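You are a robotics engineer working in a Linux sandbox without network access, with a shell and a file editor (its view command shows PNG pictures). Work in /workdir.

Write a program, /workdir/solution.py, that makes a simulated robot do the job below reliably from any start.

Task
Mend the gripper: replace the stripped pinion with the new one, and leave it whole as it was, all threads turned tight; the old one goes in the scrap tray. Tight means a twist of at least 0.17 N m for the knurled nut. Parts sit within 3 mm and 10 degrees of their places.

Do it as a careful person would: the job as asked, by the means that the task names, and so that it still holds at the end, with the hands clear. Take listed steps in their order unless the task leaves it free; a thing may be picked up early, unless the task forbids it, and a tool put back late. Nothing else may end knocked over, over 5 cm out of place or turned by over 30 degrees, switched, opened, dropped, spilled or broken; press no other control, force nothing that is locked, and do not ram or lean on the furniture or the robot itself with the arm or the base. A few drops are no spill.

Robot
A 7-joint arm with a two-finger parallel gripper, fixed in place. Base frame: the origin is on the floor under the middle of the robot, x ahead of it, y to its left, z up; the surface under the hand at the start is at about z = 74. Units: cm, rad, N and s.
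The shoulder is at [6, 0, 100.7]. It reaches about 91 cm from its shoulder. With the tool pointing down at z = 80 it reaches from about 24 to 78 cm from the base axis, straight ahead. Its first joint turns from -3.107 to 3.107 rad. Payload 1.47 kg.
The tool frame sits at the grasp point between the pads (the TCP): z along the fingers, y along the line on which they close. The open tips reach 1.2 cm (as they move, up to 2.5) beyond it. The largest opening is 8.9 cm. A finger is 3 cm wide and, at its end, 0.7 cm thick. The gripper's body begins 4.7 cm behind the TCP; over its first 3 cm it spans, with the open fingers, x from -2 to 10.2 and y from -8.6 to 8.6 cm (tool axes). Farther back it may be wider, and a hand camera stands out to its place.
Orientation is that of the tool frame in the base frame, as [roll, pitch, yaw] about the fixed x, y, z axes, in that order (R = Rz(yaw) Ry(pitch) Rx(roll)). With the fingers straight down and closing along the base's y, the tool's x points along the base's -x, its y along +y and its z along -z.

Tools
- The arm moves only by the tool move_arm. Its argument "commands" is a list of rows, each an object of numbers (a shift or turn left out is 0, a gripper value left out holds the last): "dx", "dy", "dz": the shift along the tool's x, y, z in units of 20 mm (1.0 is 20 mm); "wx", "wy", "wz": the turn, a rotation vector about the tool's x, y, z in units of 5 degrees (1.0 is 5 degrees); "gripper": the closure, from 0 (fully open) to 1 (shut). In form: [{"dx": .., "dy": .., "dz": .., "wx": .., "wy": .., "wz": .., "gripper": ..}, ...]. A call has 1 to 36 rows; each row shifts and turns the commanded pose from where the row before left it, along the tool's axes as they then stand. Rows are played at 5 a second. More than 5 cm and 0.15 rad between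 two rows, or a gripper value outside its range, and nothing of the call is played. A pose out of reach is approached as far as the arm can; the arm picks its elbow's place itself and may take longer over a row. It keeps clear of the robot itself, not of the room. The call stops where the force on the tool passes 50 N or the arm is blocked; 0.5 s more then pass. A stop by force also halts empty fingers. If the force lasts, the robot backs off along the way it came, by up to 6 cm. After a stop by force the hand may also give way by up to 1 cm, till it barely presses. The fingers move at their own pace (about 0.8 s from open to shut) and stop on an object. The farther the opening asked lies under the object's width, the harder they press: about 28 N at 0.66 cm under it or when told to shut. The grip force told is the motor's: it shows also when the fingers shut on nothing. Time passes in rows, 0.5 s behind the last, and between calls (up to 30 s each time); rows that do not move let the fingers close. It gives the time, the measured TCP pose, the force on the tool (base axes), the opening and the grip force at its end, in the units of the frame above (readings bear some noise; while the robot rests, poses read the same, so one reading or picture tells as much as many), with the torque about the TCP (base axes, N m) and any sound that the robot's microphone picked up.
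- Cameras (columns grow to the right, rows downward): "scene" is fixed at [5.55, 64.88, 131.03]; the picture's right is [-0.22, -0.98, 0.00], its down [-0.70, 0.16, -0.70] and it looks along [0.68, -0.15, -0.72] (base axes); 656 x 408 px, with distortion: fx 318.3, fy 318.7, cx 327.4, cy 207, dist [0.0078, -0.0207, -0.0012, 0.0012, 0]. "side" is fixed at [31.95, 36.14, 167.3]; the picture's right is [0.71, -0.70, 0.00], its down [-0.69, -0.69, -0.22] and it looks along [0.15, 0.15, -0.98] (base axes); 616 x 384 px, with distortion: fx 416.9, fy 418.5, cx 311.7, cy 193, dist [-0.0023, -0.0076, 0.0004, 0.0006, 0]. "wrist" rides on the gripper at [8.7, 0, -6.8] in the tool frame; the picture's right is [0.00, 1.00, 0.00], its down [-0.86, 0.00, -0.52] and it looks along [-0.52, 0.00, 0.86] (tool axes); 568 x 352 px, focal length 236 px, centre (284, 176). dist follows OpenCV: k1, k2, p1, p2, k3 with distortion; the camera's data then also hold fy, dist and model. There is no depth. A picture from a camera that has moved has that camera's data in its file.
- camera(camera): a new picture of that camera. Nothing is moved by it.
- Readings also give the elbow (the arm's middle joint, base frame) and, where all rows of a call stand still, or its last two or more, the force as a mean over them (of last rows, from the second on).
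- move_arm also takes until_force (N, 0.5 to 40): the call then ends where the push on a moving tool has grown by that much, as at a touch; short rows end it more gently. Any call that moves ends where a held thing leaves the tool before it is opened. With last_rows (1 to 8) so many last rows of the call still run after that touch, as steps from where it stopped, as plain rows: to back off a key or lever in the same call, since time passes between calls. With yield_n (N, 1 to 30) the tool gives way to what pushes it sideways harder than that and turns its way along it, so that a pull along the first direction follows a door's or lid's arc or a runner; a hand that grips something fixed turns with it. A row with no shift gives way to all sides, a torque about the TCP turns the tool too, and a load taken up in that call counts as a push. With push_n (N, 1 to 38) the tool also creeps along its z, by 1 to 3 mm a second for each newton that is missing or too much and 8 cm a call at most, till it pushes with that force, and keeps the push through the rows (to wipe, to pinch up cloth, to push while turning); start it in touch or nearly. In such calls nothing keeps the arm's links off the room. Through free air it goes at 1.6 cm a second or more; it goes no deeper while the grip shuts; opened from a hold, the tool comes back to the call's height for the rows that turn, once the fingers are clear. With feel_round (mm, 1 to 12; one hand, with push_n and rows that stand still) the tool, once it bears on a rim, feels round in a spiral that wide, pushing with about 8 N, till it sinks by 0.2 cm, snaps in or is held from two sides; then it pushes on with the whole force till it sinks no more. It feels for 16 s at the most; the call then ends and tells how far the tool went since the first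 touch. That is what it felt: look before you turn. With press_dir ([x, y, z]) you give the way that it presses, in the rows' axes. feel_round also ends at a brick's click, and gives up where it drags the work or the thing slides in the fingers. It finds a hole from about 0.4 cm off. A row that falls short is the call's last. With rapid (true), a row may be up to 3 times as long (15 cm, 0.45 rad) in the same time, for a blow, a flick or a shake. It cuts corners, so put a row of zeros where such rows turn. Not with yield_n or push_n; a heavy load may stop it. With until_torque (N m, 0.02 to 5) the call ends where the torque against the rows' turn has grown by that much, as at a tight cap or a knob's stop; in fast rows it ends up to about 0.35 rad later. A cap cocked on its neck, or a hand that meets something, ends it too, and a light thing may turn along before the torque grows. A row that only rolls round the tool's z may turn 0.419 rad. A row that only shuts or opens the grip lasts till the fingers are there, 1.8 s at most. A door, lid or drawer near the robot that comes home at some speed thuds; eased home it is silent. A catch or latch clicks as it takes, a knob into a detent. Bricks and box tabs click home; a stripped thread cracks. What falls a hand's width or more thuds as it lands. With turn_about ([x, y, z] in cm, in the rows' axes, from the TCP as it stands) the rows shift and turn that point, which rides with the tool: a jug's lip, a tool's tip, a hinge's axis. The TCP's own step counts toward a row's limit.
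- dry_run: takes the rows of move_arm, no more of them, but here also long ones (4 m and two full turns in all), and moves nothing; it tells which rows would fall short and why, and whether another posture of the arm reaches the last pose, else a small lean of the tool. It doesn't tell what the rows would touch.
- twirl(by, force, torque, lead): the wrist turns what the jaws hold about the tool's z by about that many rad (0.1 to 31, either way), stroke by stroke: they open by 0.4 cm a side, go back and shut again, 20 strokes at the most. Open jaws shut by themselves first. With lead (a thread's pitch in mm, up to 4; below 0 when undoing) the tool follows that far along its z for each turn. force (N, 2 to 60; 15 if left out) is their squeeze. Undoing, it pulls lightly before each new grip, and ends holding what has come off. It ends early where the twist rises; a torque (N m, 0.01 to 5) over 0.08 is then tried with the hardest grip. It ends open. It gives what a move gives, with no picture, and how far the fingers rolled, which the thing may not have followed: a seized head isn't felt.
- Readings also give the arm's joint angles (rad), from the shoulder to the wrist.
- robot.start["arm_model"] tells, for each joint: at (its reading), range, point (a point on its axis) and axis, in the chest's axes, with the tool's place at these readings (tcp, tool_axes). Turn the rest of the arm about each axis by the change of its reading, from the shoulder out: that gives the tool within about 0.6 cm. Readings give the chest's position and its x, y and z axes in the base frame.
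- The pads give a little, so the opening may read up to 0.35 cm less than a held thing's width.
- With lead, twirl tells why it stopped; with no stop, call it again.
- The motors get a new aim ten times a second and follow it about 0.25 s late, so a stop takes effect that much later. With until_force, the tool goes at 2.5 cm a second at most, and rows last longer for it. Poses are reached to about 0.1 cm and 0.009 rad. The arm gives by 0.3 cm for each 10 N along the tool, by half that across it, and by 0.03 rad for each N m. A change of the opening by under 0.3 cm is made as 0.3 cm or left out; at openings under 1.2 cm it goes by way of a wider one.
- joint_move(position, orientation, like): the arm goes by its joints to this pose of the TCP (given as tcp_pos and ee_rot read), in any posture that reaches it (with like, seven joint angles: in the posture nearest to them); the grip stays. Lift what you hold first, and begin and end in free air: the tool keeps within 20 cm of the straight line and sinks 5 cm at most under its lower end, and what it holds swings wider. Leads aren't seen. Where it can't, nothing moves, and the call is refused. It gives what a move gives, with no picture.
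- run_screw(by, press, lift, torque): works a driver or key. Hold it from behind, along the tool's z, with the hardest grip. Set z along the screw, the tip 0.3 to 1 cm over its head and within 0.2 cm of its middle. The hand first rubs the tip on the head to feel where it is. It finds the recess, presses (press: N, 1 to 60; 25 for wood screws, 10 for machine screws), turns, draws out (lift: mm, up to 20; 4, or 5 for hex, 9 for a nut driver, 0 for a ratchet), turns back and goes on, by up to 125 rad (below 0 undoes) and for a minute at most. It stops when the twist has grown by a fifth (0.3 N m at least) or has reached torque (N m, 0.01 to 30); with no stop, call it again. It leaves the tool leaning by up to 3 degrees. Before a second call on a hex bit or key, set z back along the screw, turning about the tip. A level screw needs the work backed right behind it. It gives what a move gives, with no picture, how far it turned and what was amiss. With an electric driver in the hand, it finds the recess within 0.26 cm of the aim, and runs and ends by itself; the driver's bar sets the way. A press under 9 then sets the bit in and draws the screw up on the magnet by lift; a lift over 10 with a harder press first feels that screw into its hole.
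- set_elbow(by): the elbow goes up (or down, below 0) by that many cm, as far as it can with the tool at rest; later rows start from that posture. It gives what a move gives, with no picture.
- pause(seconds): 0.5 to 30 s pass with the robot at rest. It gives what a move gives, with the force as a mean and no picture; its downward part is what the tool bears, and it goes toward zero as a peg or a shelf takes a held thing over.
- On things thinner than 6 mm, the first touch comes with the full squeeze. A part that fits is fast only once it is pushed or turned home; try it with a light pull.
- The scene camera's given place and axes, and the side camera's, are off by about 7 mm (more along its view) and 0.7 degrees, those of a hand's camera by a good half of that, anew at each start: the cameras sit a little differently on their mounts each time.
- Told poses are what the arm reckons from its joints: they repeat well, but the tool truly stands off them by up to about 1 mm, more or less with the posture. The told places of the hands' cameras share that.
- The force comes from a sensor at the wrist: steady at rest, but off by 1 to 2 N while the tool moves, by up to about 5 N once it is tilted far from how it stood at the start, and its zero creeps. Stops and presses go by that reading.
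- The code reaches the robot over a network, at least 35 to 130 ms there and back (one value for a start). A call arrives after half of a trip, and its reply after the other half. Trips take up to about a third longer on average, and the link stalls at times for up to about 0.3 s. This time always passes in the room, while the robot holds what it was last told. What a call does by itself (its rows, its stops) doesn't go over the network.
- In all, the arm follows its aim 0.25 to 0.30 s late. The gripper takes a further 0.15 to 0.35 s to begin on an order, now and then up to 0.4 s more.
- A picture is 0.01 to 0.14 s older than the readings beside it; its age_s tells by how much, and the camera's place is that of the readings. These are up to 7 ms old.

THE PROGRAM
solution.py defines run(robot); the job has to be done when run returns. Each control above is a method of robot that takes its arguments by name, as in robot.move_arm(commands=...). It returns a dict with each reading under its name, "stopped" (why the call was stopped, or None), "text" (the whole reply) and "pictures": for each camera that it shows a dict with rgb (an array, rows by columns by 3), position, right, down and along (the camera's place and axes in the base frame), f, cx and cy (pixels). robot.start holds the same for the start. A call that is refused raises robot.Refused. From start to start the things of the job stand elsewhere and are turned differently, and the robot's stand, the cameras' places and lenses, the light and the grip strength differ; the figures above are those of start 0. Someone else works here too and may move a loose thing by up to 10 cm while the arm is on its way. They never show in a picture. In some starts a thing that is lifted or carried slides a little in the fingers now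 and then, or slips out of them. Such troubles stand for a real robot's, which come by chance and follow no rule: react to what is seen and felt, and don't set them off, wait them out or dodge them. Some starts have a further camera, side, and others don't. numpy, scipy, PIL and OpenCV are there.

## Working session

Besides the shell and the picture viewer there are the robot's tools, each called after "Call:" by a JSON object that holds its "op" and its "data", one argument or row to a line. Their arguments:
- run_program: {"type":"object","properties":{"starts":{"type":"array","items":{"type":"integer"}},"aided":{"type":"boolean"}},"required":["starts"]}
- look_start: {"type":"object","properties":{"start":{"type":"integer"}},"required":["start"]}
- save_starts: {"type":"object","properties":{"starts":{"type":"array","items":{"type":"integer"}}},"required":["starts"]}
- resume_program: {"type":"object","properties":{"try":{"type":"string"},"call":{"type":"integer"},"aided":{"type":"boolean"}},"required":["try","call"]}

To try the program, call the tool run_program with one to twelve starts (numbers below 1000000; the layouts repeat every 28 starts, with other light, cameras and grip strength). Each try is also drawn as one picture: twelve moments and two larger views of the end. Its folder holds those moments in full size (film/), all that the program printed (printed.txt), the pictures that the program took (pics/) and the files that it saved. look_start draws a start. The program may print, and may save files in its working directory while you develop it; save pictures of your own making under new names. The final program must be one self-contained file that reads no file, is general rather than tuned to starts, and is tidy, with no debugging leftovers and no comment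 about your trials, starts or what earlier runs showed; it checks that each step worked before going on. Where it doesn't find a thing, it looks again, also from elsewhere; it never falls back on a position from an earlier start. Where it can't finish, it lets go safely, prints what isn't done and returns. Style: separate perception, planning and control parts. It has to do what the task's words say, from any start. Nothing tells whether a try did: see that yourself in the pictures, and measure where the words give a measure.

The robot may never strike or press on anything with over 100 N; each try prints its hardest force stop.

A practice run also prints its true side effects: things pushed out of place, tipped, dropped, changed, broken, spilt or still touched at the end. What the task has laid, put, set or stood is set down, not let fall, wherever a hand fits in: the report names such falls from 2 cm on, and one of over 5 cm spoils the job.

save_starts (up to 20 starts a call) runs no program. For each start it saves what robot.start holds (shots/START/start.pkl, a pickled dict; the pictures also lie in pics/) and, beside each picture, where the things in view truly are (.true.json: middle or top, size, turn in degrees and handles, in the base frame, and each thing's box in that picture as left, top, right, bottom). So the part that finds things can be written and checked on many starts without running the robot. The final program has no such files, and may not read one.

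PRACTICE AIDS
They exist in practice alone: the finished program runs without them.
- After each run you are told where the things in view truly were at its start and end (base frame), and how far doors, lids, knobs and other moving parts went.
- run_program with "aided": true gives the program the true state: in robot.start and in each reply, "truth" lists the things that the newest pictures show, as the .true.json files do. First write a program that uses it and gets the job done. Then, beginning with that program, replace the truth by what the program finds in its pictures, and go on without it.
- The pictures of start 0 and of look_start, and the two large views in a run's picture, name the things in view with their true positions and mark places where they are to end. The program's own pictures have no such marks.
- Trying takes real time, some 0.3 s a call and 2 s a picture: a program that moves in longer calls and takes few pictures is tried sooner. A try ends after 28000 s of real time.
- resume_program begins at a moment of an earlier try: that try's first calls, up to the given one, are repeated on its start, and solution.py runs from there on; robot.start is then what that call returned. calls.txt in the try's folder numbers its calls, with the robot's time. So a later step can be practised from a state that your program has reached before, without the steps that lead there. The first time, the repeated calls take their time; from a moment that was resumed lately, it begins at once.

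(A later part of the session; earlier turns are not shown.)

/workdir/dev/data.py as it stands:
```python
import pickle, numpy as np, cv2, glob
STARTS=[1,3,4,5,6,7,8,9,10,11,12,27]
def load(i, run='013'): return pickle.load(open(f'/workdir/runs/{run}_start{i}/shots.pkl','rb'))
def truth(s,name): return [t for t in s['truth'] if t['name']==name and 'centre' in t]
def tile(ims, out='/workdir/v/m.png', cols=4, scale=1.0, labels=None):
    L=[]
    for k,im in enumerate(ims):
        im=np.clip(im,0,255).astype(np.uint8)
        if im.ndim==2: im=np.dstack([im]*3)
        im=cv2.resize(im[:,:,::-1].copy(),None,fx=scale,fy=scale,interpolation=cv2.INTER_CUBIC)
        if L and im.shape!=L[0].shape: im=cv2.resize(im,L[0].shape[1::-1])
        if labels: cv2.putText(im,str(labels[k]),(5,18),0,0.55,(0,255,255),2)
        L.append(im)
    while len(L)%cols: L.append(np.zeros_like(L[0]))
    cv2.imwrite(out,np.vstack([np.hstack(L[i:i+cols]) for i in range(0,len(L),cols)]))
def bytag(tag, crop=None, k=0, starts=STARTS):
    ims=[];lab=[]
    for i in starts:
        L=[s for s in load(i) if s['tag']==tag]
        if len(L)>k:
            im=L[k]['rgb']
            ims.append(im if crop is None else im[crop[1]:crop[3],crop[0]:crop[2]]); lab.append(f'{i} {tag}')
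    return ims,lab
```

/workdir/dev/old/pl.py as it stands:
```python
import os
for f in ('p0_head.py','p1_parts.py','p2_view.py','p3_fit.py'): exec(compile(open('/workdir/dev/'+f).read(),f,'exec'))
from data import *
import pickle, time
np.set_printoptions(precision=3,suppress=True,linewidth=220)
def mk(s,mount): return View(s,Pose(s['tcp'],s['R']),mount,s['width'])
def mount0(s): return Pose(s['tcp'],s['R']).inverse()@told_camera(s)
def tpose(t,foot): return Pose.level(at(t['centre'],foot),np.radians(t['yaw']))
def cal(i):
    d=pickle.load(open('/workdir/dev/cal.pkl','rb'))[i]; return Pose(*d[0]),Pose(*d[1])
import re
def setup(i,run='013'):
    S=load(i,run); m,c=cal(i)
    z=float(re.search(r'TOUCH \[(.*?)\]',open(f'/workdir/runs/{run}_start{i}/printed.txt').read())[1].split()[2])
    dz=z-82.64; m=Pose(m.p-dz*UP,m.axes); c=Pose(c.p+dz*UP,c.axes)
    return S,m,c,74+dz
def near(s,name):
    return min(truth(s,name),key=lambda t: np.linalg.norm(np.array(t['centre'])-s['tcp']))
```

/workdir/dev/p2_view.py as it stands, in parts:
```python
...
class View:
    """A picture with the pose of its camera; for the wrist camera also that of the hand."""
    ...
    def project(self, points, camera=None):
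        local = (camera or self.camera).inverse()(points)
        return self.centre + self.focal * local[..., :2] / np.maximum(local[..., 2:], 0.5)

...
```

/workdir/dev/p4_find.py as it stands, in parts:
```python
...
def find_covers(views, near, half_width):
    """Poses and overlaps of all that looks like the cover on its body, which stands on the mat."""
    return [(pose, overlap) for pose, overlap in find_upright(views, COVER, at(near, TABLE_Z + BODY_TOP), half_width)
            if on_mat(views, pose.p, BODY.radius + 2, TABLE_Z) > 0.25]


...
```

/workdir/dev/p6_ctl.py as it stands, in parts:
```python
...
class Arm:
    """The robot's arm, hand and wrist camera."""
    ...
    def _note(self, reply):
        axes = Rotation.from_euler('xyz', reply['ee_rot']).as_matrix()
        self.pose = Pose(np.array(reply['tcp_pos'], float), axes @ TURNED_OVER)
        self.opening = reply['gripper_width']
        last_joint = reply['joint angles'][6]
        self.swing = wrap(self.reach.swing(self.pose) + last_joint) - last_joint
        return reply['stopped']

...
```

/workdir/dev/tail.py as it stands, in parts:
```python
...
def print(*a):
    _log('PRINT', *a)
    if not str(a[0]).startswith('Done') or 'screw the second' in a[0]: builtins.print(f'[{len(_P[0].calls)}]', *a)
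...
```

Call:
{"op": "run_program", "data": {
  "starts": [0,2,15,16,17,18,19,20,21,22,23,24],
  "aided": true
}}

```text
start 0: the program ran to its end; ended at 699 s after 309 calls; force stops 0; side effects: none; picture: runs/016_start0/film.png
truly, at the start (base frame, cm): gripper body middle [34.1, 55.3, 77.0], turned -42.0 degrees; pinion middle [46.0, 44.3, 75.5], turned -44.0 degrees; gripper cover middle [35.5, 56.8, 79.2], turned -42.0 degrees; knurled nut middle [31.4, 60.6, 79.4], turned -42.0 degrees; knurled nut middle [39.6, 53.1, 79.4], turned -42.0 degrees; stripped pinion middle [35.5, 56.8, 78.7], turned -42.0 degrees; scrap tray top [58.6, 36.7, 74.4], turned -162.0 degrees; scrap tray middle [58.6, 36.7, 75.4], turned -162.0 degrees; coil spring middle [75.7, 25.9, 76.7], turned -45.0 degrees; blue carriage middle [73.4, 14.0, 75.2], turned -57.0 degrees; coil spring middle [79.1, 22.5, 76.7], turned -45.0 degrees
truly, at the end (base frame, cm): gripper body middle [34.1, 55.2, 77.0], turned -42.0 degrees; pinion middle [35.5, 56.8, 78.7], turned -132.0 degrees; gripper cover middle [35.4, 56.8, 79.2], turned -42.0 degrees; knurled nut middle [31.3, 60.6, 79.4], turned -75.0 degrees; knurled nut middle [39.6, 53.0, 79.4], turned -62.0 degrees; stripped pinion middle [58.8, 36.8, 75.9], turned -31.0 degrees; scrap tray top [58.6, 36.7, 74.4], turned -161.0 degrees; yellow plug middle [18.0, 78.6, 74.6], turned -45.0 degrees; gripper leaflet middle [66.6, 73.7, 87.3], turned -34.0 degrees; scrap tray middle [58.6, 36.7, 75.4], turned -161.0 degrees; yellow air line middle [8.7, 73.0, 74.3]; yellow plug middle [14.2, 82.4, 74.6], turned -45.0 degrees; blue plug middle [9.9, 86.0, 74.6], turned -45.0 degrees
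[192] felt
[306] Done: screw the second nut tight.

start 2: the program ran to its end; ended at 757 s after 338 calls; force stops 0; side effects: none; picture: runs/016_start2/film.png
truly, at the start (base frame, cm): gripper body middle [37.4, 57.1, 77.0], turned -24.0 degrees; pinion middle [65.0, 43.2, 75.5], turned -53.0 degrees; gripper cover middle [38.2, 59.1, 79.2], turned -24.0 degrees; knurled nut middle [33.1, 61.3, 79.4], turned -24.0 degrees; knurled nut middle [43.3, 56.8, 79.4], turned -24.0 degrees; stripped pinion middle [38.2, 59.1, 78.7], turned -24.0 degrees; scrap tray top [48.3, 34.0, 74.4], turned 164.0 degrees; scrap tray middle [48.3, 34.0, 75.4], turned 164.0 degrees
truly, at the end (base frame, cm): gripper body middle [37.3, 57.1, 77.0], turned -24.0 degrees; pinion middle [38.2, 59.0, 78.7], turned -114.0 degrees; gripper cover middle [38.2, 59.0, 79.2], turned -24.0 degrees; knurled nut middle [33.1, 61.3, 79.4], turned 142.0 degrees; knurled nut middle [43.3, 56.8, 79.4], turned -27.0 degrees; stripped pinion middle [48.4, 34.0, 75.9], turned -3.0 degrees; scrap tray top [48.3, 34.0, 74.4], turned 164.0 degrees; yellow plug middle [21.6, 75.0, 74.6], turned -45.0 degrees; scrap tray middle [48.3, 34.0, 75.4], turned 164.0 degrees; yellow air line middle [12.2, 69.5, 74.3]; yellow plug middle [17.8, 78.9, 74.6], turned -45.0 degrees; gripper leaflet middle [74.2, 65.7, 87.3], turned -42.0 degrees; blue plug middle [13.4, 82.5, 74.6], turned -45.0 degrees; blue air line middle [4.1, 76.9, 74.3]; blue plug middle [9.6, 86.3, 74.6], turned -45.0 degrees
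[184] felt
[240] felt
[303] felt
[335] Done: screw the second nut tight.

start 15: the program ran to its end; ended at 142 s after 79 calls; force stops 0; side effects: none; picture: runs/016_start15/film.png
truly, at the start (base frame, cm): gripper body middle [50.0, 43.8, 77.0], turned -40.0 degrees; pinion middle [62.4, 31.8, 75.5], turned 179.0 degrees; gripper cover middle [51.3, 45.4, 79.2], turned -40.0 degrees; knurled nut middle [47.0, 49.0, 79.4], turned -40.0 degrees; knurled nut middle [55.6, 41.8, 79.4], turned -40.0 degrees; stripped pinion middle [51.3, 45.4, 78.7], turned -40.0 degrees; scrap tray top [75.5, 33.1, 74.4], turned -45.0 degrees
truly, at the end (base frame, cm): gripper body middle [50.0, 43.8, 77.0], turned -40.0 degrees; pinion middle [62.4, 31.8, 75.5], turned 179.0 degrees; gripper cover middle [51.3, 45.4, 79.2], turned -40.0 degrees; knurled nut middle [47.0, 49.0, 79.4], turned -40.0 degrees; knurled nut middle [55.6, 41.8, 79.4], turned -40.0 degrees; stripped pinion middle [51.3, 45.4, 78.7], turned -40.0 degrees; scrap tray top [75.5, 33.1, 74.4], turned -45.0 degrees
[79] Nothing is done: the arm fell short.

start 16: the program ran to its end; ended at 762 s after 336 calls; force stops 0; side effects: none; picture: runs/016_start16/film.png
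truly, at the start (base frame, cm): gripper body middle [48.9, 49.8, 77.0], turned -7.0 degrees; pinion middle [58.8, 36.8, 75.5], turned 118.0 degrees; gripper cover middle [49.1, 51.9, 79.2], turned -7.0 degrees; knurled nut middle [43.6, 52.6, 79.4], turned -7.0 degrees; knurled nut middle [54.7, 51.3, 79.4], turned -7.0 degrees; stripped pinion middle [49.1, 51.9, 78.7], turned -7.0 degrees; scrap tray top [72.0, 43.7, 74.4], turned -45.0 degrees
truly, at the end (base frame, cm): gripper body middle [48.9, 49.8, 77.0], turned -7.0 degrees; pinion middle [49.1, 51.9, 78.7], turned 84.0 degrees; gripper cover middle [49.1, 51.9, 79.2], turned -7.0 degrees; knurled nut middle [43.5, 52.5, 79.4], turned 8.0 degrees; knurled nut middle [54.7, 51.3, 79.4], turned 17.0 degrees; stripped pinion middle [71.6, 43.1, 75.9], turned -24.0 degrees; scrap tray top [72.0, 43.7, 74.4], turned -45.0 degrees; scrap tray middle [72.0, 43.7, 75.4], turned -45.0 degrees; gripper leaflet middle [75.6, 72.5, 87.3], turned -45.0 degrees; yellow plug middle [28.7, 82.1, 74.6], turned -45.0 degrees; yellow air line middle [19.3, 76.5, 74.3]
[141] Looking for the stripped pinion.
[218] felt
[333] Done: screw the second nut tight.

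start 17: the program ran to its end; ended at 732 s after 323 calls; force stops 0; side effects: none; picture: runs/016_start17/film.png
truly, at the start (base frame, cm): gripper body middle [37.5, 57.0, 77.0], turned -51.0 degrees; pinion middle [49.8, 45.8, 75.5], turned -158.0 degrees; gripper cover middle [39.2, 58.3, 79.2], turned -51.0 degrees; knurled nut middle [35.7, 62.7, 79.4], turned -51.0 degrees; knurled nut middle [42.7, 54.0, 79.4], turned -51.0 degrees; stripped pinion middle [39.2, 58.3, 78.7], turned -51.0 degrees; scrap tray top [38.7, 34.5, 74.4], turned -43.0 degrees; scrap tray middle [38.7, 34.5, 75.4], turned -43.0 degrees; yellow air line middle [8.7, 73.0, 74.3]
truly, at the end (base frame, cm): gripper body middle [37.4, 56.9, 77.0], turned -50.0 degrees; pinion middle [39.0, 58.3, 78.7], turned 99.0 degrees; gripper cover middle [39.0, 58.3, 79.2], turned -50.0 degrees; knurled nut middle [35.4, 62.5, 79.4], turned -90.0 degrees; knurled nut middle [42.6, 53.9, 79.4], turned -78.0 degrees; stripped pinion middle [38.8, 34.5, 75.9], turned -24.0 degrees; scrap tray top [38.8, 34.5, 74.4], turned -43.0 degrees; gripper leaflet middle [62.9, 72.1, 87.3], turned -54.0 degrees; scrap tray middle [38.8, 34.5, 75.4], turned -43.0 degrees; yellow plug middle [18.0, 78.6, 74.6], turned -45.0 degrees; yellow air line middle [8.7, 73.0, 74.3]; yellow plug middle [14.2, 82.4, 74.6], turned -45.0 degrees
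[178] felt
[284] felt
[320] Done: screw the second nut tight.

start 18: the program ran to its end; ended at 735 s after 331 calls; force stops 0; side effects: none; picture: runs/016_start18/film.png
truly, at the start (base frame, cm): gripper body middle [49.7, 45.2, 77.0], turned -8.0 degrees; pinion middle [40.9, 28.5, 75.5], turned -56.0 degrees; gripper cover middle [50.0, 47.3, 79.2], turned -8.0 degrees; knurled nut middle [44.5, 48.1, 79.4], turned -8.0 degrees; knurled nut middle [55.5, 46.5, 79.4], turned -8.0 degrees; stripped pinion middle [50.0, 47.3, 78.7], turned -8.0 degrees; scrap tray top [68.4, 26.0, 74.4], turned -45.0 degrees; scrap tray middle [68.4, 26.0, 75.4], turned -45.0 degrees
truly, at the end (base frame, cm): gripper body middle [49.7, 45.2, 77.0], turned -8.0 degrees; pinion middle [50.0, 47.3, 78.7], turned -129.0 degrees; gripper cover middle [50.0, 47.3, 79.2], turned -8.0 degrees; knurled nut middle [44.4, 48.1, 79.4], turned 6.0 degrees; knurled nut middle [55.5, 46.5, 79.4], turned 18.0 degrees; stripped pinion middle [68.5, 26.0, 75.9], turned 7.0 degrees; scrap tray top [68.5, 26.0, 74.4], turned -45.0 degrees; gripper leaflet middle [73.1, 59.5, 87.3], turned -49.0 degrees; scrap tray middle [68.5, 26.0, 75.4], turned -45.0 degrees; yellow plug middle [25.1, 64.4, 74.6], turned -45.0 degrees; yellow air line middle [15.7, 58.9, 74.3]
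[152] Trying again: stopped in row 3: the held thing left the tool; the commanded pose is now the measured one.
[152] Also, the new pinion slipped out of the fingers.
[153] Looking for the new pinion.
[298] felt
[328] Done: screw the second nut tight.

start 19: the program ran to its end; ended at 681 s after 295 calls; force stops 0; side effects: none; picture: runs/016_start19/film.png
truly, at the start (base frame, cm): gripper body middle [45.6, 41.3, 77.0], turned 3.0 degrees; pinion middle [58.5, 30.7, 75.5], turned -72.0 degrees; gripper cover middle [45.5, 43.4, 79.2], turned 3.0 degrees; knurled nut middle [39.9, 43.2, 79.4], turned 3.0 degrees; knurled nut middle [51.1, 43.7, 79.4], turned 3.0 degrees; stripped pinion middle [45.5, 43.4, 78.7], turned 3.0 degrees; scrap tray top [68.4, 26.0, 74.4], turned -45.0 degrees; scrap tray middle [68.4, 26.0, 75.4], turned -45.0 degrees
truly, at the end (base frame, cm): gripper body middle [45.6, 41.3, 77.0], turned 3.0 degrees; pinion middle [45.5, 43.4, 78.7], turned -87.0 degrees; gripper cover middle [45.5, 43.4, 79.2], turned 3.0 degrees; knurled nut middle [39.9, 43.1, 79.4], turned 157.0 degrees; knurled nut middle [51.0, 43.7, 79.4], turned 38.0 degrees; stripped pinion middle [67.5, 26.0, 75.9], turned -18.0 degrees; scrap tray top [68.4, 26.0, 74.4], turned -45.0 degrees; gripper leaflet middle [68.4, 61.2, 87.3], turned -44.0 degrees; scrap tray middle [68.4, 26.0, 75.4], turned -45.0 degrees; yellow plug middle [25.1, 64.4, 74.6], turned -45.0 degrees; yellow air line middle [15.7, 58.9, 74.3]; yellow plug middle [21.3, 68.3, 74.6], turned -45.0 degrees
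[262] felt
[292] Done: screw the second nut tight.

start 20: the program ran to its end; ended at 696 s after 300 calls; force stops 0; side effects: none; picture: runs/016_start20/film.png
truly, at the start (base frame, cm): gripper body middle [38.7, 44.9, 77.0], turned -88.0 degrees; pinion middle [61.1, 39.4, 75.5], turned 104.0 degrees; gripper cover middle [40.8, 45.0, 79.2], turned -88.0 degrees; knurled nut middle [40.7, 50.6, 79.4], turned -88.0 degrees; knurled nut middle [41.0, 39.4, 79.4], turned -88.0 degrees; stripped pinion middle [40.8, 45.0, 78.7], turned -88.0 degrees; scrap tray top [56.8, 20.7, 74.4], turned 26.0 degrees; scrap tray middle [56.8, 20.7, 75.4], turned 26.0 degrees; coil spring middle [79.2, 15.3, 76.7], turned -45.0 degrees; gripper leaflet middle [66.6, 61.8, 87.3], turned -52.0 degrees
truly, at the end (base frame, cm): gripper body middle [38.8, 44.9, 77.0], turned -88.0 degrees; pinion middle [40.8, 45.0, 78.7], turned -59.0 degrees; gripper cover middle [40.9, 45.0, 79.2], turned -89.0 degrees; knurled nut middle [40.7, 50.6, 79.4], turned -155.0 degrees; knurled nut middle [41.0, 39.4, 79.4], turned -147.0 degrees; stripped pinion middle [56.5, 19.3, 75.9], turned -78.0 degrees; scrap tray top [56.8, 20.7, 74.4], turned 26.0 degrees; gripper leaflet middle [66.6, 61.8, 87.3], turned -52.0 degrees; scrap tray middle [56.8, 20.7, 75.4], turned 26.0 degrees; yellow plug middle [21.6, 68.0, 74.6], turned -45.0 degrees; yellow air line middle [12.2, 62.4, 74.3]; yellow plug middle [17.8, 71.8, 74.6], turned -45.0 degrees
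[166] felt
[265] felt
[297] Done: screw the second nut tight.

start 21: the program ran to its end; ended at 689 s after 311 calls; force stops 0; side effects: none; picture: runs/016_start21/film.png
truly, at the start (base frame, cm): gripper body middle [45.7, 41.3, 77.0], turned -48.0 degrees; pinion middle [46.5, 17.1, 75.5], turned 142.0 degrees; gripper cover middle [47.3, 42.7, 79.2], turned -48.0 degrees; knurled nut middle [43.5, 46.8, 79.4], turned -48.0 degrees; knurled nut middle [51.0, 38.6, 79.4], turned -48.0 degrees; stripped pinion middle [47.3, 42.7, 78.7], turned -48.0 degrees; scrap tray top [57.6, 25.7, 74.4], turned 44.0 degrees; scrap tray middle [57.6, 25.7, 75.4], turned 44.0 degrees
truly, at the end (base frame, cm): gripper body middle [45.7, 41.2, 77.0], turned -47.0 degrees; pinion middle [47.2, 42.6, 78.7], turned 73.0 degrees; gripper cover middle [47.3, 42.6, 79.2], turned -48.0 degrees; knurled nut middle [43.4, 46.8, 79.4], turned -70.0 degrees; knurled nut middle [51.0, 38.5, 79.4], turned -18.0 degrees; stripped pinion middle [58.2, 24.5, 75.9], turned -26.0 degrees; scrap tray top [57.6, 25.7, 74.4], turned 44.0 degrees; gripper leaflet middle [70.0, 54.5, 87.3], turned -35.0 degrees; scrap tray middle [57.6, 25.7, 75.4], turned 44.0 degrees; yellow plug middle [21.6, 60.9, 74.6], turned -45.0 degrees; yellow plug middle [17.8, 64.7, 74.6], turned -45.0 degrees; yellow air line middle [12.2, 55.3, 74.3]
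[276] felt
[308] Done: screw the second nut tight.

start 22: the program ran to its end; ended at 728 s after 312 calls; force stops 0; side effects: none; picture: runs/016_start22/film.png
truly, at the start (base frame, cm): gripper body middle [23.2, 54.6, 77.0], turned -46.0 degrees; pinion middle [38.5, 51.1, 75.5], turned -156.0 degrees; gripper cover middle [24.7, 56.1, 79.2], turned -46.0 degrees; knurled nut middle [20.8, 60.1, 79.4], turned -46.0 degrees; knurled nut middle [28.6, 52.1, 79.4], turned -46.0 degrees; stripped pinion middle [24.7, 56.1, 78.7], turned -46.0 degrees; scrap tray top [42.6, 40.7, 74.4], turned -48.0 degrees; scrap tray middle [42.6, 40.7, 75.4], turned -48.0 degrees
truly, at the end (base frame, cm): gripper body middle [23.2, 54.4, 77.0], turned -46.0 degrees; pinion middle [24.6, 55.9, 78.7], turned -75.0 degrees; gripper cover middle [24.6, 55.9, 79.2], turned -46.0 degrees; knurled nut middle [20.8, 59.9, 79.4], turned -59.0 degrees; knurled nut middle [28.6, 51.9, 79.4], turned -80.0 degrees; stripped pinion middle [42.8, 40.8, 75.9], turned -14.0 degrees; scrap tray top [42.6, 40.7, 74.4], turned -48.0 degrees; scrap tray middle [42.6, 40.7, 75.4], turned -48.0 degrees; yellow plug middle [7.4, 75.0, 74.6], turned -45.0 degrees; gripper leaflet middle [54.8, 66.2, 87.3], turned -35.0 degrees; yellow air line middle [-1.9, 69.5, 74.3]; yellow plug middle [3.6, 78.9, 74.6], turned -45.0 degrees; blue plug middle [-0.7, 82.5, 74.6], turned -45.0 degrees
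[188] felt
[217] felt
[309] Done: screw the second nut tight.

start 23: the program ran to its end; ended at 707 s after 304 calls; force stops 0; side effects: none; picture: runs/016_start23/film.png
truly, at the start (base frame, cm): gripper body middle [39.5, 39.6, 77.0], turned -68.0 degrees; pinion middle [41.7, 20.6, 75.5], turned -180.0 degrees; gripper cover middle [41.5, 40.4, 79.2], turned -68.0 degrees; knurled nut middle [39.4, 45.6, 79.4], turned -68.0 degrees; knurled nut middle [43.5, 35.1, 79.4], turned -68.0 degrees; stripped pinion middle [41.5, 40.4, 78.7], turned -68.0 degrees; scrap tray top [57.8, 29.6, 74.4], turned -45.0 degrees; blue carriage middle [69.9, 3.4, 75.2], turned -57.0 degrees; scrap tray middle [57.8, 29.6, 75.4], turned -45.0 degrees; coil spring middle [72.1, 15.3, 76.7], turned -45.0 degrees; pink marker middle [79.2, 8.2, 80.8], turned -45.0 degrees; coil spring middle [75.5, 11.9, 76.7], turned -45.0 degrees; peg board middle [75.7, 11.7, 75.7], turned -45.0 degrees
truly, at the end (base frame, cm): gripper body middle [39.3, 39.4, 77.0], turned -70.0 degrees; pinion middle [41.3, 40.1, 78.7], turned 80.0 degrees; gripper cover middle [41.3, 40.1, 79.2], turned -70.0 degrees; knurled nut middle [39.4, 45.4, 79.4], turned -120.0 degrees; knurled nut middle [43.2, 34.9, 79.4], turned -101.0 degrees; stripped pinion middle [58.0, 29.4, 75.9], turned -49.0 degrees; scrap tray top [57.8, 29.6, 74.4], turned -45.0 degrees; scrap tray middle [57.8, 29.6, 75.4], turned -45.0 degrees; gripper leaflet middle [65.4, 57.9, 87.3], turned -40.0 degrees; yellow plug middle [14.5, 68.0, 74.6], turned -45.0 degrees
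[213] felt
[269] felt
[301] Done: screw the second nut tight.

start 24: the program ran to its end; ended at 732 s after 308 calls; force stops 0; side effects: none; picture: runs/016_start24/film.png
truly, at the start (base frame, cm): gripper body middle [31.8, 43.7, 77.0], turned -66.0 degrees; pinion middle [45.1, 30.6, 75.5], turned -124.0 degrees; gripper cover middle [33.7, 44.5, 79.2], turned -66.0 degrees; knurled nut middle [31.4, 49.6, 79.4], turned -66.0 degrees; knurled nut middle [36.0, 39.4, 79.4], turned -66.0 degrees; stripped pinion middle [33.7, 44.5, 78.7], turned -66.0 degrees; scrap tray top [58.3, 36.1, 74.4], turned -7.0 degrees; yellow air line middle [12.2, 62.4, 74.3]; yellow plug middle [21.6, 68.0, 74.6], turned -45.0 degrees; yellow plug middle [17.8, 71.8, 74.6], turned -45.0 degrees
truly, at the end (base frame, cm): gripper body middle [31.6, 43.4, 77.0], turned -68.0 degrees; pinion middle [33.6, 44.1, 78.7], turned 142.0 degrees; gripper cover middle [33.6, 44.1, 79.2], turned -68.0 degrees; knurled nut middle [31.5, 49.4, 79.4], turned -116.0 degrees; knurled nut middle [35.6, 38.9, 79.4], turned -114.0 degrees; stripped pinion middle [58.6, 36.1, 75.9], turned -53.0 degrees; scrap tray top [58.3, 36.1, 74.4], turned -7.0 degrees; scrap tray middle [58.3, 36.1, 75.4], turned -7.0 degrees; yellow plug middle [21.6, 68.0, 74.6], turned -45.0 degrees; yellow air line middle [12.2, 62.4, 74.3]; yellow plug middle [17.8, 71.8, 74.6], turned -45.0 degrees; gripper leaflet middle [65.6, 63.9, 87.3], turned -49.0 degrees; blue plug middle [13.4, 75.4, 74.6], turned -45.0 degrees; blue air line middle [4.1, 69.8, 74.3]
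[188] felt
[217] felt
[305] Done: screw the second nut tight.
```

```bash
cd /workdir/runs && cut -c1-200 016_start15/log.txt | head -70; echo; grep -n -B12 -A14 'Looking' 016_start16/log.txt | cut -c1-220
```

```text
[1 2]     move_arm 7  [47.35, 41.61, 104.93] q7 -1.995 F [0.3, -0.4, -0.4] T 0.0 w 8.89    
[3 6]     move_arm 16  [47.4, 41.59, 104.98] q7 -0.059 F [0.3, -0.3, 0.1] T 0.0 w 8.89    
[5 10]     move_arm 16  [47.4, 41.61, 104.98] q7 1.878 F [0.3, -0.3, 0.0] T 0.0 w 8.89    
[7 12]     move_arm 2  [47.49, 40.42, 105.02] q7 1.874 F [0.2, -0.1, -0.1] T 0.0 w 8.89    
[9 16]     move_arm 16  [47.54, 40.47, 105.03] q7 -0.061 F [-0.1, -0.4, 0.0] T 0.0 w 8.89    
[11 19]     move_arm 16  [47.51, 40.46, 104.99] q7 -1.993 F [0.2, -0.3, 0.1] T 0.0 w 8.89    
[13 21]     move_arm 2  [46.43, 40.01, 105.05] q7 -1.993 F [0.2, -0.3, 0.1] T 0.0 w 8.89    
[15 24]     move_arm 16  [46.38, 40.03, 105.03] q7 -0.045 F [0.3, -0.4, 0.0] T 0.01 w 8.89    
[17 28]     move_arm 16  [46.42, 40.04, 105.0] q7 1.904 F [0.2, -0.2, 0.0] T 0.01 w 8.89    
[19 30]     move_arm 5  [36.41, 38.34, 105.04] q7 1.983 F [0.4, -0.3, 0.0] T 0.0 w 8.89    
[21 34]     move_arm 16  [36.47, 38.35, 105.04] q7 -0.009 F [0.3, -0.3, 0.2] T 0.0 w 8.89    
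[23 38]     move_arm 16  [36.46, 38.36, 105.03] q7 -2.002 F [0.5, -0.3, -0.1] T 0.01 w 8.89    
[25 40]     move_arm 5  [47.76, 40.93, 104.9] q7 -2.07 F [0.4, -0.8, -0.2] T 0.0 w 8.89    
[27 44]     move_arm 16  [47.82, 41.07, 105.13] q7 -0.133 F [0.2, -0.5, 0.3] T 0.0 w 8.89    
[29 48]     move_arm 16  [47.84, 41.05, 104.94] q7 1.759 F [0.3, -0.4, 0.0] T 0.0 w 8.89    
[31 49]     move_arm 2  [46.08, 40.44, 105.0] q7 1.777 F [0.2, -0.3, 0.1] T 0.0 w 8.89    
[33 53]     move_arm 16  [46.15, 40.46, 105.04] q7 -0.143 F [0.2, -0.2, 0.1] T 0.01 w 8.89    
[35 57]     move_arm 16  [46.15, 40.48, 105.03] q7 -2.072 F [0.2, -0.4, -0.2] T 0.01 w 8.89    
[37 60]     move_arm 10  [52.77, 14.42, 104.98] q7 -2.016 F [0.2, -0.3, -0.1] T 0.0 w 8.89    
[39 64]     move_arm 16  [52.8, 14.46, 105.01] q7 -0.012 F [0.4, -0.3, -0.3] T 0.01 w 8.89    
[41 68]     move_arm 16  [52.78, 14.47, 105.03] q7 1.986 F [0.3, -0.3, -0.1] T 0.01 w 8.89    
[43 71]     move_arm 11  [47.51, 41.85, 105.08] q7 1.932 F [0.2, -0.2, 0.5] T 0.01 w 8.89    
[45 75]     move_arm 16  [47.58, 41.84, 104.97] q7 0.0 F [0.4, 0.1, 0.0] T 0.0 w 8.89    
[47 79]     move_arm 16  [47.51, 41.81, 104.86] q7 -1.941 F [0.3, -0.1, -0.2] T 0.0 w 8.89    
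[49 80]     move_arm 2  [47.91, 39.93, 105.06] q7 -1.943 F [0.4, -0.1, 0.1] T 0.0 w 8.89    
[51 84]     move_arm 16  [47.93, 39.97, 105.07] q7 0.012 F [0.5, -0.4, 0.1] T 0.01 w 8.89    
[53 88]     move_arm 16  [47.96, 39.94, 105.09] q7 1.934 F [0.2, -0.3, -0.2] T 0.01 w 8.89    
[55 93]     move_arm 20  [52.78, -14.55, 105.14] q7 1.979 F [0.3, -0.3, -0.2] T 0.01 w 8.89    
[57 96]     move_arm 16  [52.77, -14.54, 105.04] q7 -0.028 F [0.1, -0.1, 0.2] T 0.01 w 8.89    
[59 100]     move_arm 16  [52.81, -14.45, 105.05] q7 -2.014 F [0.1, -0.2, 0.0] T 0.0 w 8.89    
[61 105]     move_arm 19  [48.2, 38.58, 104.95] q7 -2.009 F [0.3, -0.1, -0.4] T 0.0 w 8.89    
[63 109]     move_arm 16  [48.12, 38.53, 104.94] q7 -0.049 F [-0.2, -0.3, -0.2] T 0.01 w 8.89    
[65 113]     move_arm 16  [48.18, 38.52, 105.0] q7 1.89 F [0.0, -0.3, 0.2] T 0.01 w 8.89    
[67 119]     move_arm 27  [36.33, -38.46, 104.79] q7 2.328 F [0.0, -0.1, -0.2] T 0.0 w 8.89    
[69 123]     move_arm 16  [36.47, -38.35, 105.0] q7 0.588 F [0.2, -0.1, -0.3] T 0.01 w 8.89    
[71 127]     move_arm 16  [36.49, -38.39, 104.99] q7 -1.257 F [0.0, -0.2, -0.1] T 0.01 w 8.89    
[73 131]     move_arm 11  [9.44, -48.8, 105.06] q7 -1.218 F [0.1, 0.1, -0.1] T 0.01 w 8.89    
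[75 134]     move_arm 16  [9.45, -48.85, 105.09] q7 0.682 F [-0.2, 0.1, -0.2] T 0.01 w 8.89    
[77 138]     move_arm 16  [9.46, -48.89, 104.9] q7 2.47 F [0.0, 0.0, -0.1] T 0.01 w 8.89    
[79 142]     move_arm 34  [9.43, -11.28, 104.85] q7 1.984 F [0.2, -0.1, -0.1] T 0.01 w 8.89   SHORT 
[79 142] PRINT Nothing is done: the arm fell short.

135-[131 295]     move_arm 1  [49.14, 51.91, 81.01] q7 -1.623 F [0.0, 0.0, 0.0] T 0.01 w 1.6    
136-[132 298]     move_arm 13 {'until_force': 8} [49.13, 51.92, 83.47] q7 -1.62 F [-0.4, -0.1, -0.1] T 0.0 w 1.6    
137-[133 299]     move_arm 2  [49.16, 51.96, 85.01] q7 -1.618 F [-0.3, -0.4, -0.1] T 0.0 w 1.6    
138-[134 302]     move_arm 9  [70.75, 42.66, 85.02] q7 -1.639 F [-1.3, 0.4, 0.1] T -0.05 w 1.6    
139-[135 302] track scrap tray True [72.16 43.5  74.03] yaw -44.8 lean 0.0 s0.97 | true-est [-0.16  0.2  -0.03] yaw -45.0 tilt 0
140-[136 304]     move_arm 9 {'until_force': 8} [70.58, 42.6, 81.34] q7 -1.662 F [-0.6, 0.0, 0.3] T -0.01 w 1.6    
141-[137 304] track scrap tray True [72.18 43.51 74.03] yaw -45.1 lean 0.0 s0.97 | true-est [-0.18  0.19 -0.03] yaw -45.0 tilt 0
142-[138 305]     move_arm 3 {'until_force': 6} [70.6, 42.53, 80.59] q7 -1.648 F [-0.8, 0.2, 0.3] T -0.02 w 1.6    
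143-[139 309]     move_arm 16 {'until_force': 3} [70.73, 42.54, 78.56] q7 -1.646 F [-0.6, 0.4, 0.9] T -0.01 w 1.6  stopped in row 14: the force on the tool changed by as much   
144-[139 309] letgo stripped pinion foot [71.528, 43.033, 75.71] yaw 2.1756
145-[140 310]     move_arm 1  [70.73, 42.53, 78.55] q7 -1.646 F [-0.7, 0.2, 0.3] T -0.01 w 3.2    
146-[141 313]     move_arm 10 {'until_force': 8} [70.73, 42.45, 82.53] q7 -1.642 F [-0.7, 0.1, 0.0] T -0.02 w 3.2    
147:[141 313] PRINT Looking for the stripped pinion.
148-[142 314]     move_arm 2  [70.69, 42.44, 85.07] q7 -1.639 F [-1.1, 0.0, 0.3] T -0.02 w 3.2    
149-[143 316]     move_arm 1  [70.69, 42.43, 85.06] q7 -1.639 F [-1.2, 0.2, 0.3] T -0.03 w 8.84    
150-[144 318]     move_arm 9  [49.11, 52.04, 85.06] q7 -1.616 F [-0.1, -0.3, -0.1] T 0.0 w 8.84    
151-[145 321]     move_arm 8  [49.13, 52.01, 105.07] q7 -1.602 F [-0.3, -0.2, -0.1] T 0.01 w 8.84    
152-[146 323]     move_arm 8  [57.76, 33.94, 105.01] q7 -2.019 F [-0.5, -0.2, 0.2] T 0.0 w 8.84    
153-[148 327]     move_arm 16  [57.87, 34.1, 105.02] q7 -0.108 F [-0.2, -0.4, -0.1] T 0.01 w 8.84    
154-[150 331]     move_arm 16  [57.85, 34.02, 105.01] q7 1.808 F [-0.5, 0.1, -0.2] T 0.01 w 8.84    
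155-[151 331] guesses stripped pinion [array([71.74, 43.4 , 74.03])] s0.70 s0.34 | true-est [-0.14 -0.3   0.37] yaw -24.0 tilt 0
156-[152 333]     move_arm 8  [49.03, 52.01, 104.98] q7 1.857 F [-0.4, 0.2, -0.1] T 0.0 w 8.84    
157-[153 339]     move_arm 28  [49.2, 51.93, 87.94] q7 -1.607 F [-0.5, -0.2, 0.3] T 0.0 w 8.84    
158-[154 342]     move_arm 10  [71.75, 43.32, 88.09] q7 -1.627 F [-0.9, 0.2, 0.4] T -0.03 w 8.84    
159-[156 345]     move_arm 10  [49.06, 51.91, 88.05] q7 -1.604 F [-0.7, 0.1, 0.2] T 0.01 w 8.84    
160-[157 351]     move_arm 30  [49.1, 51.93, 88.07] q7 2.161 F [0.0, 0.0, -0.3] T 0.01 w 8.84    
161-[158 354]     move_arm 10  [71.67, 43.37, 88.03] q7 2.166 F [-1.1, 0.4, 0.6] T -0.04 w 8.84    
```

View /workdir/runs/016_start15/film.png

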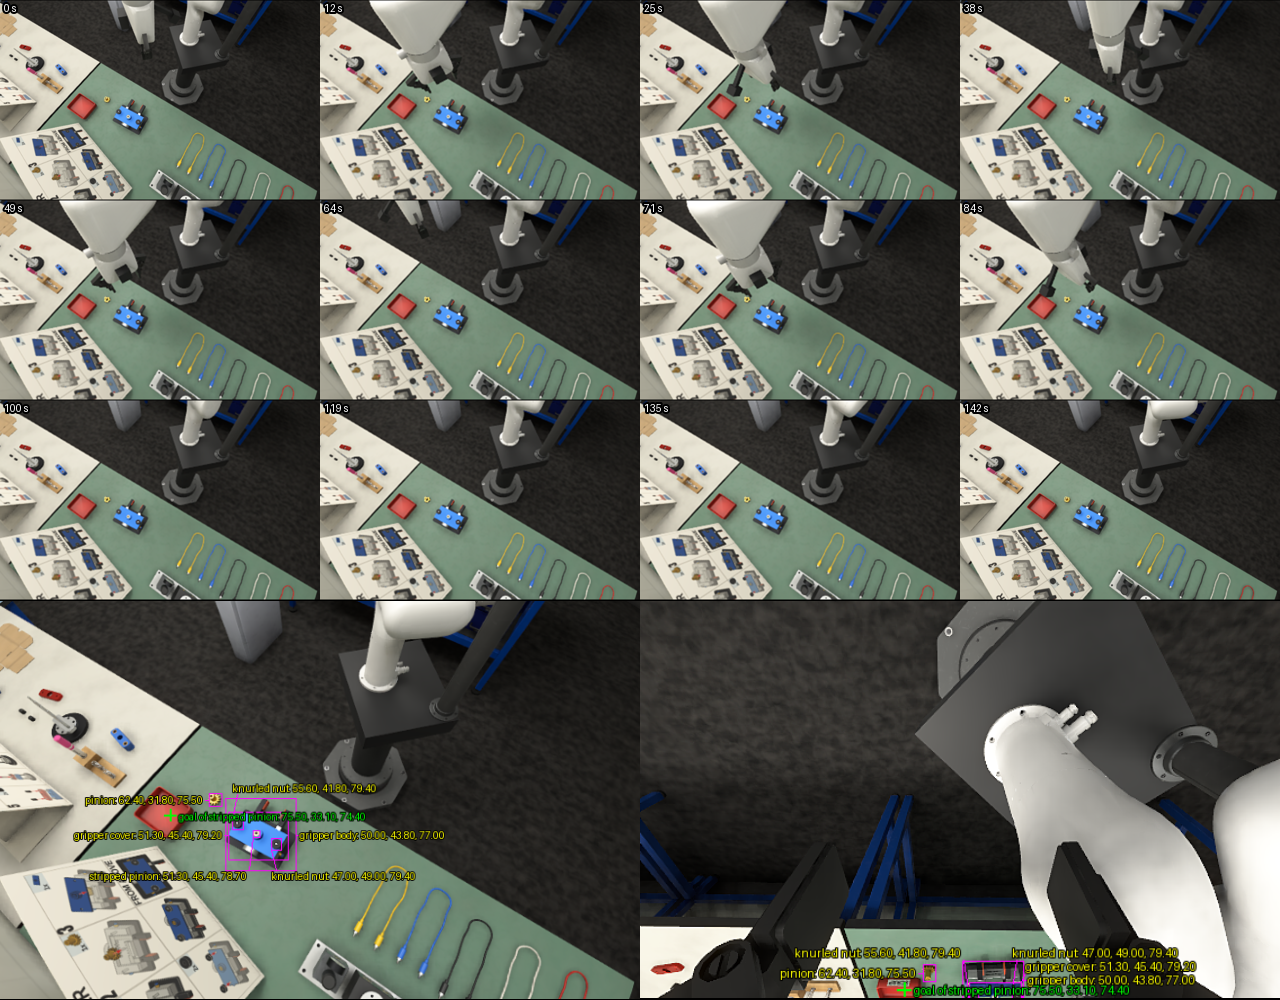

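```bash
cd /workdir/dev && cat pl.py && cat > rp.py <<'E'
from pl import *
import pickle
def load(run):
    return pickle.load(open(f'/workdir/runs/{run}/rec.pkl','rb'))
class Fake:
    class Refused(Exception): pass
    def __init__(s, start, calls): s.start=start; s.calls=calls; s.i=0
    def __getattr__(s, name):
        def call(**kw):
            n,k,r=s.calls[s.i]; s.i+=1
            assert n==name,(s.i,n,name)
            return r
        return call
def views_of(run, idx, mount=None):
    start,calls=load(run); arm=Arm(Fake(start,calls)); out=[]
    if mount is not None: arm.mount=mount
    for i,(n,k,r) in enumerate(calls):
        if n!='camera': arm._note(r)
        elif i+1 in idx: out.append(View(r['pictures']['wrist'],arm.pose,arm.mount,arm.opening))
    return out
E
cat > u1.py <<'E'
from rp import *
vs=views_of('016_start15',[2,4,6])
print([(p.p,o) for p,o in find_covers(vs,np.array([51,45,0.]),12)])
for v in vs: print([(p.p,o) for p,o in find_covers([v],np.array([51,45,0.]),12)])
cv2.imwrite('/tmp/a.png',np.vstack([np.hstack([v.rgb[...,::-1],np.dstack([v.maps['blue']*255]*3)]) for v in vs]))
for v in vs:
    p=v.project(np.array([[49.,47.5,78.7],[53,43.5,78.7]])).astype(int); print([v.rgb[y,x] for x,y in p])
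E
python3 u1.py
```

```text
import os
PARTS=('p0_head.py','p1_parts.py','p2_view.py','p3_fit.py','p4_find.py','p5_plan.py','p6_ctl.py','p7_job.py')
for f in PARTS: exec(compile(open('/workdir/dev/'+f).read(),f,'exec'))
from data import *
import pickle, time
np.set_printoptions(precision=3,suppress=True,linewidth=220)
def mk(s,mount): return View(s,Pose(s['tcp'],s['R']@TURNED_OVER),mount,s['width'])
def mount0(s): return Pose(s['tcp'],s['R']@TURNED_OVER).inverse()@told_camera(s)
def tpose(t,foot): return Pose.level(at(t['centre'],foot),np.radians(t['yaw']))
def cal(i):
    d=pickle.load(open('/workdir/dev/cal.pkl','rb'))[i]; return Pose(*d[0]),Pose(*d[1])
import re
def setup(i,run='013'):
    S=load(i,run); m,c=cal(i)
    z=float(re.search(r'TOUCH \[(.*?)\]',open(f'/workdir/runs/{run}_start{i}/printed.txt').read())[1].split()[2])
    dz=z-82.64; m=Pose(m.p+dz*UP,m.axes); c=Pose(c.p+dz*UP,c.axes)
    return S,m,c,74+dz
def near(s,name):
    return min(truth(s,name),key=lambda t: np.linalg.norm(np.array(t['centre'])-s['tcp']))
def show(v,edges,pose,size=450,reach=1.5,margin=14):
    pts=np.vstack([e.segments[:,0] for e in edges]); px=v.project(pose(pts)); c=(px.min(0)+px.max(0))/2; r=int((px.max(0)-px.min(0)).max()/2+margin); k=size/(2*r)
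    M=np.array([[k,0,-(c[0]-r)*k],[0,k,-(c[1]-r)*k]]); im=cv2.warpAffine(np.clip(v.rgb*1.3,0,255).astype(np.uint8),M,(size,size),flags=cv2.INTER_CUBIC)
    f=lambda q: tuple(np.rint(M@[*q,1]).astype(int).tolist())
    for e in edges:
        for q in v.project(pose(e.segments[:,0])): cv2.circle(im,f(q),1,(255,0,0) if v.sees(q) else (120,120,120),-1)
        mm=EdgeMatch(v,e,pose,reach)
        for q,er in zip(mm.found,mm.errors(pose)): cv2.circle(im,f(q),2,(0,255,0) if abs(er)<1 else (255,255,0),-1)
    return im
[(array([51.34 , 45.856, 78.3  ]), 0.6934781670570374)]
[(array([50.522, 44.836, 78.3  ]), 0.835578978061676)]
[(array([51.145, 46.352, 78.3  ]), 0.8471205234527588)]
[(array([52.226, 45.108, 78.3  ]), 0.8319276571273804)]
[array([ 60.994, 123.072, 205.061], dtype=float32), array([ 63.892, 131.273, 214.218], dtype=float32)]
[array([ 61.56 , 128.353, 214.034], dtype=float32), array([ 85.333, 158.803, 240.01 ], dtype=float32)]
[array([ 40.878,  88.128, 156.109], dtype=float32), array([ 48.409, 100.951, 173.403], dtype=float32)][ WARN:0@0.537] global loadsave.cpp:1063 imwrite_ Unsupported depth image for selected encoder is fallbacked to CV_8U.
```

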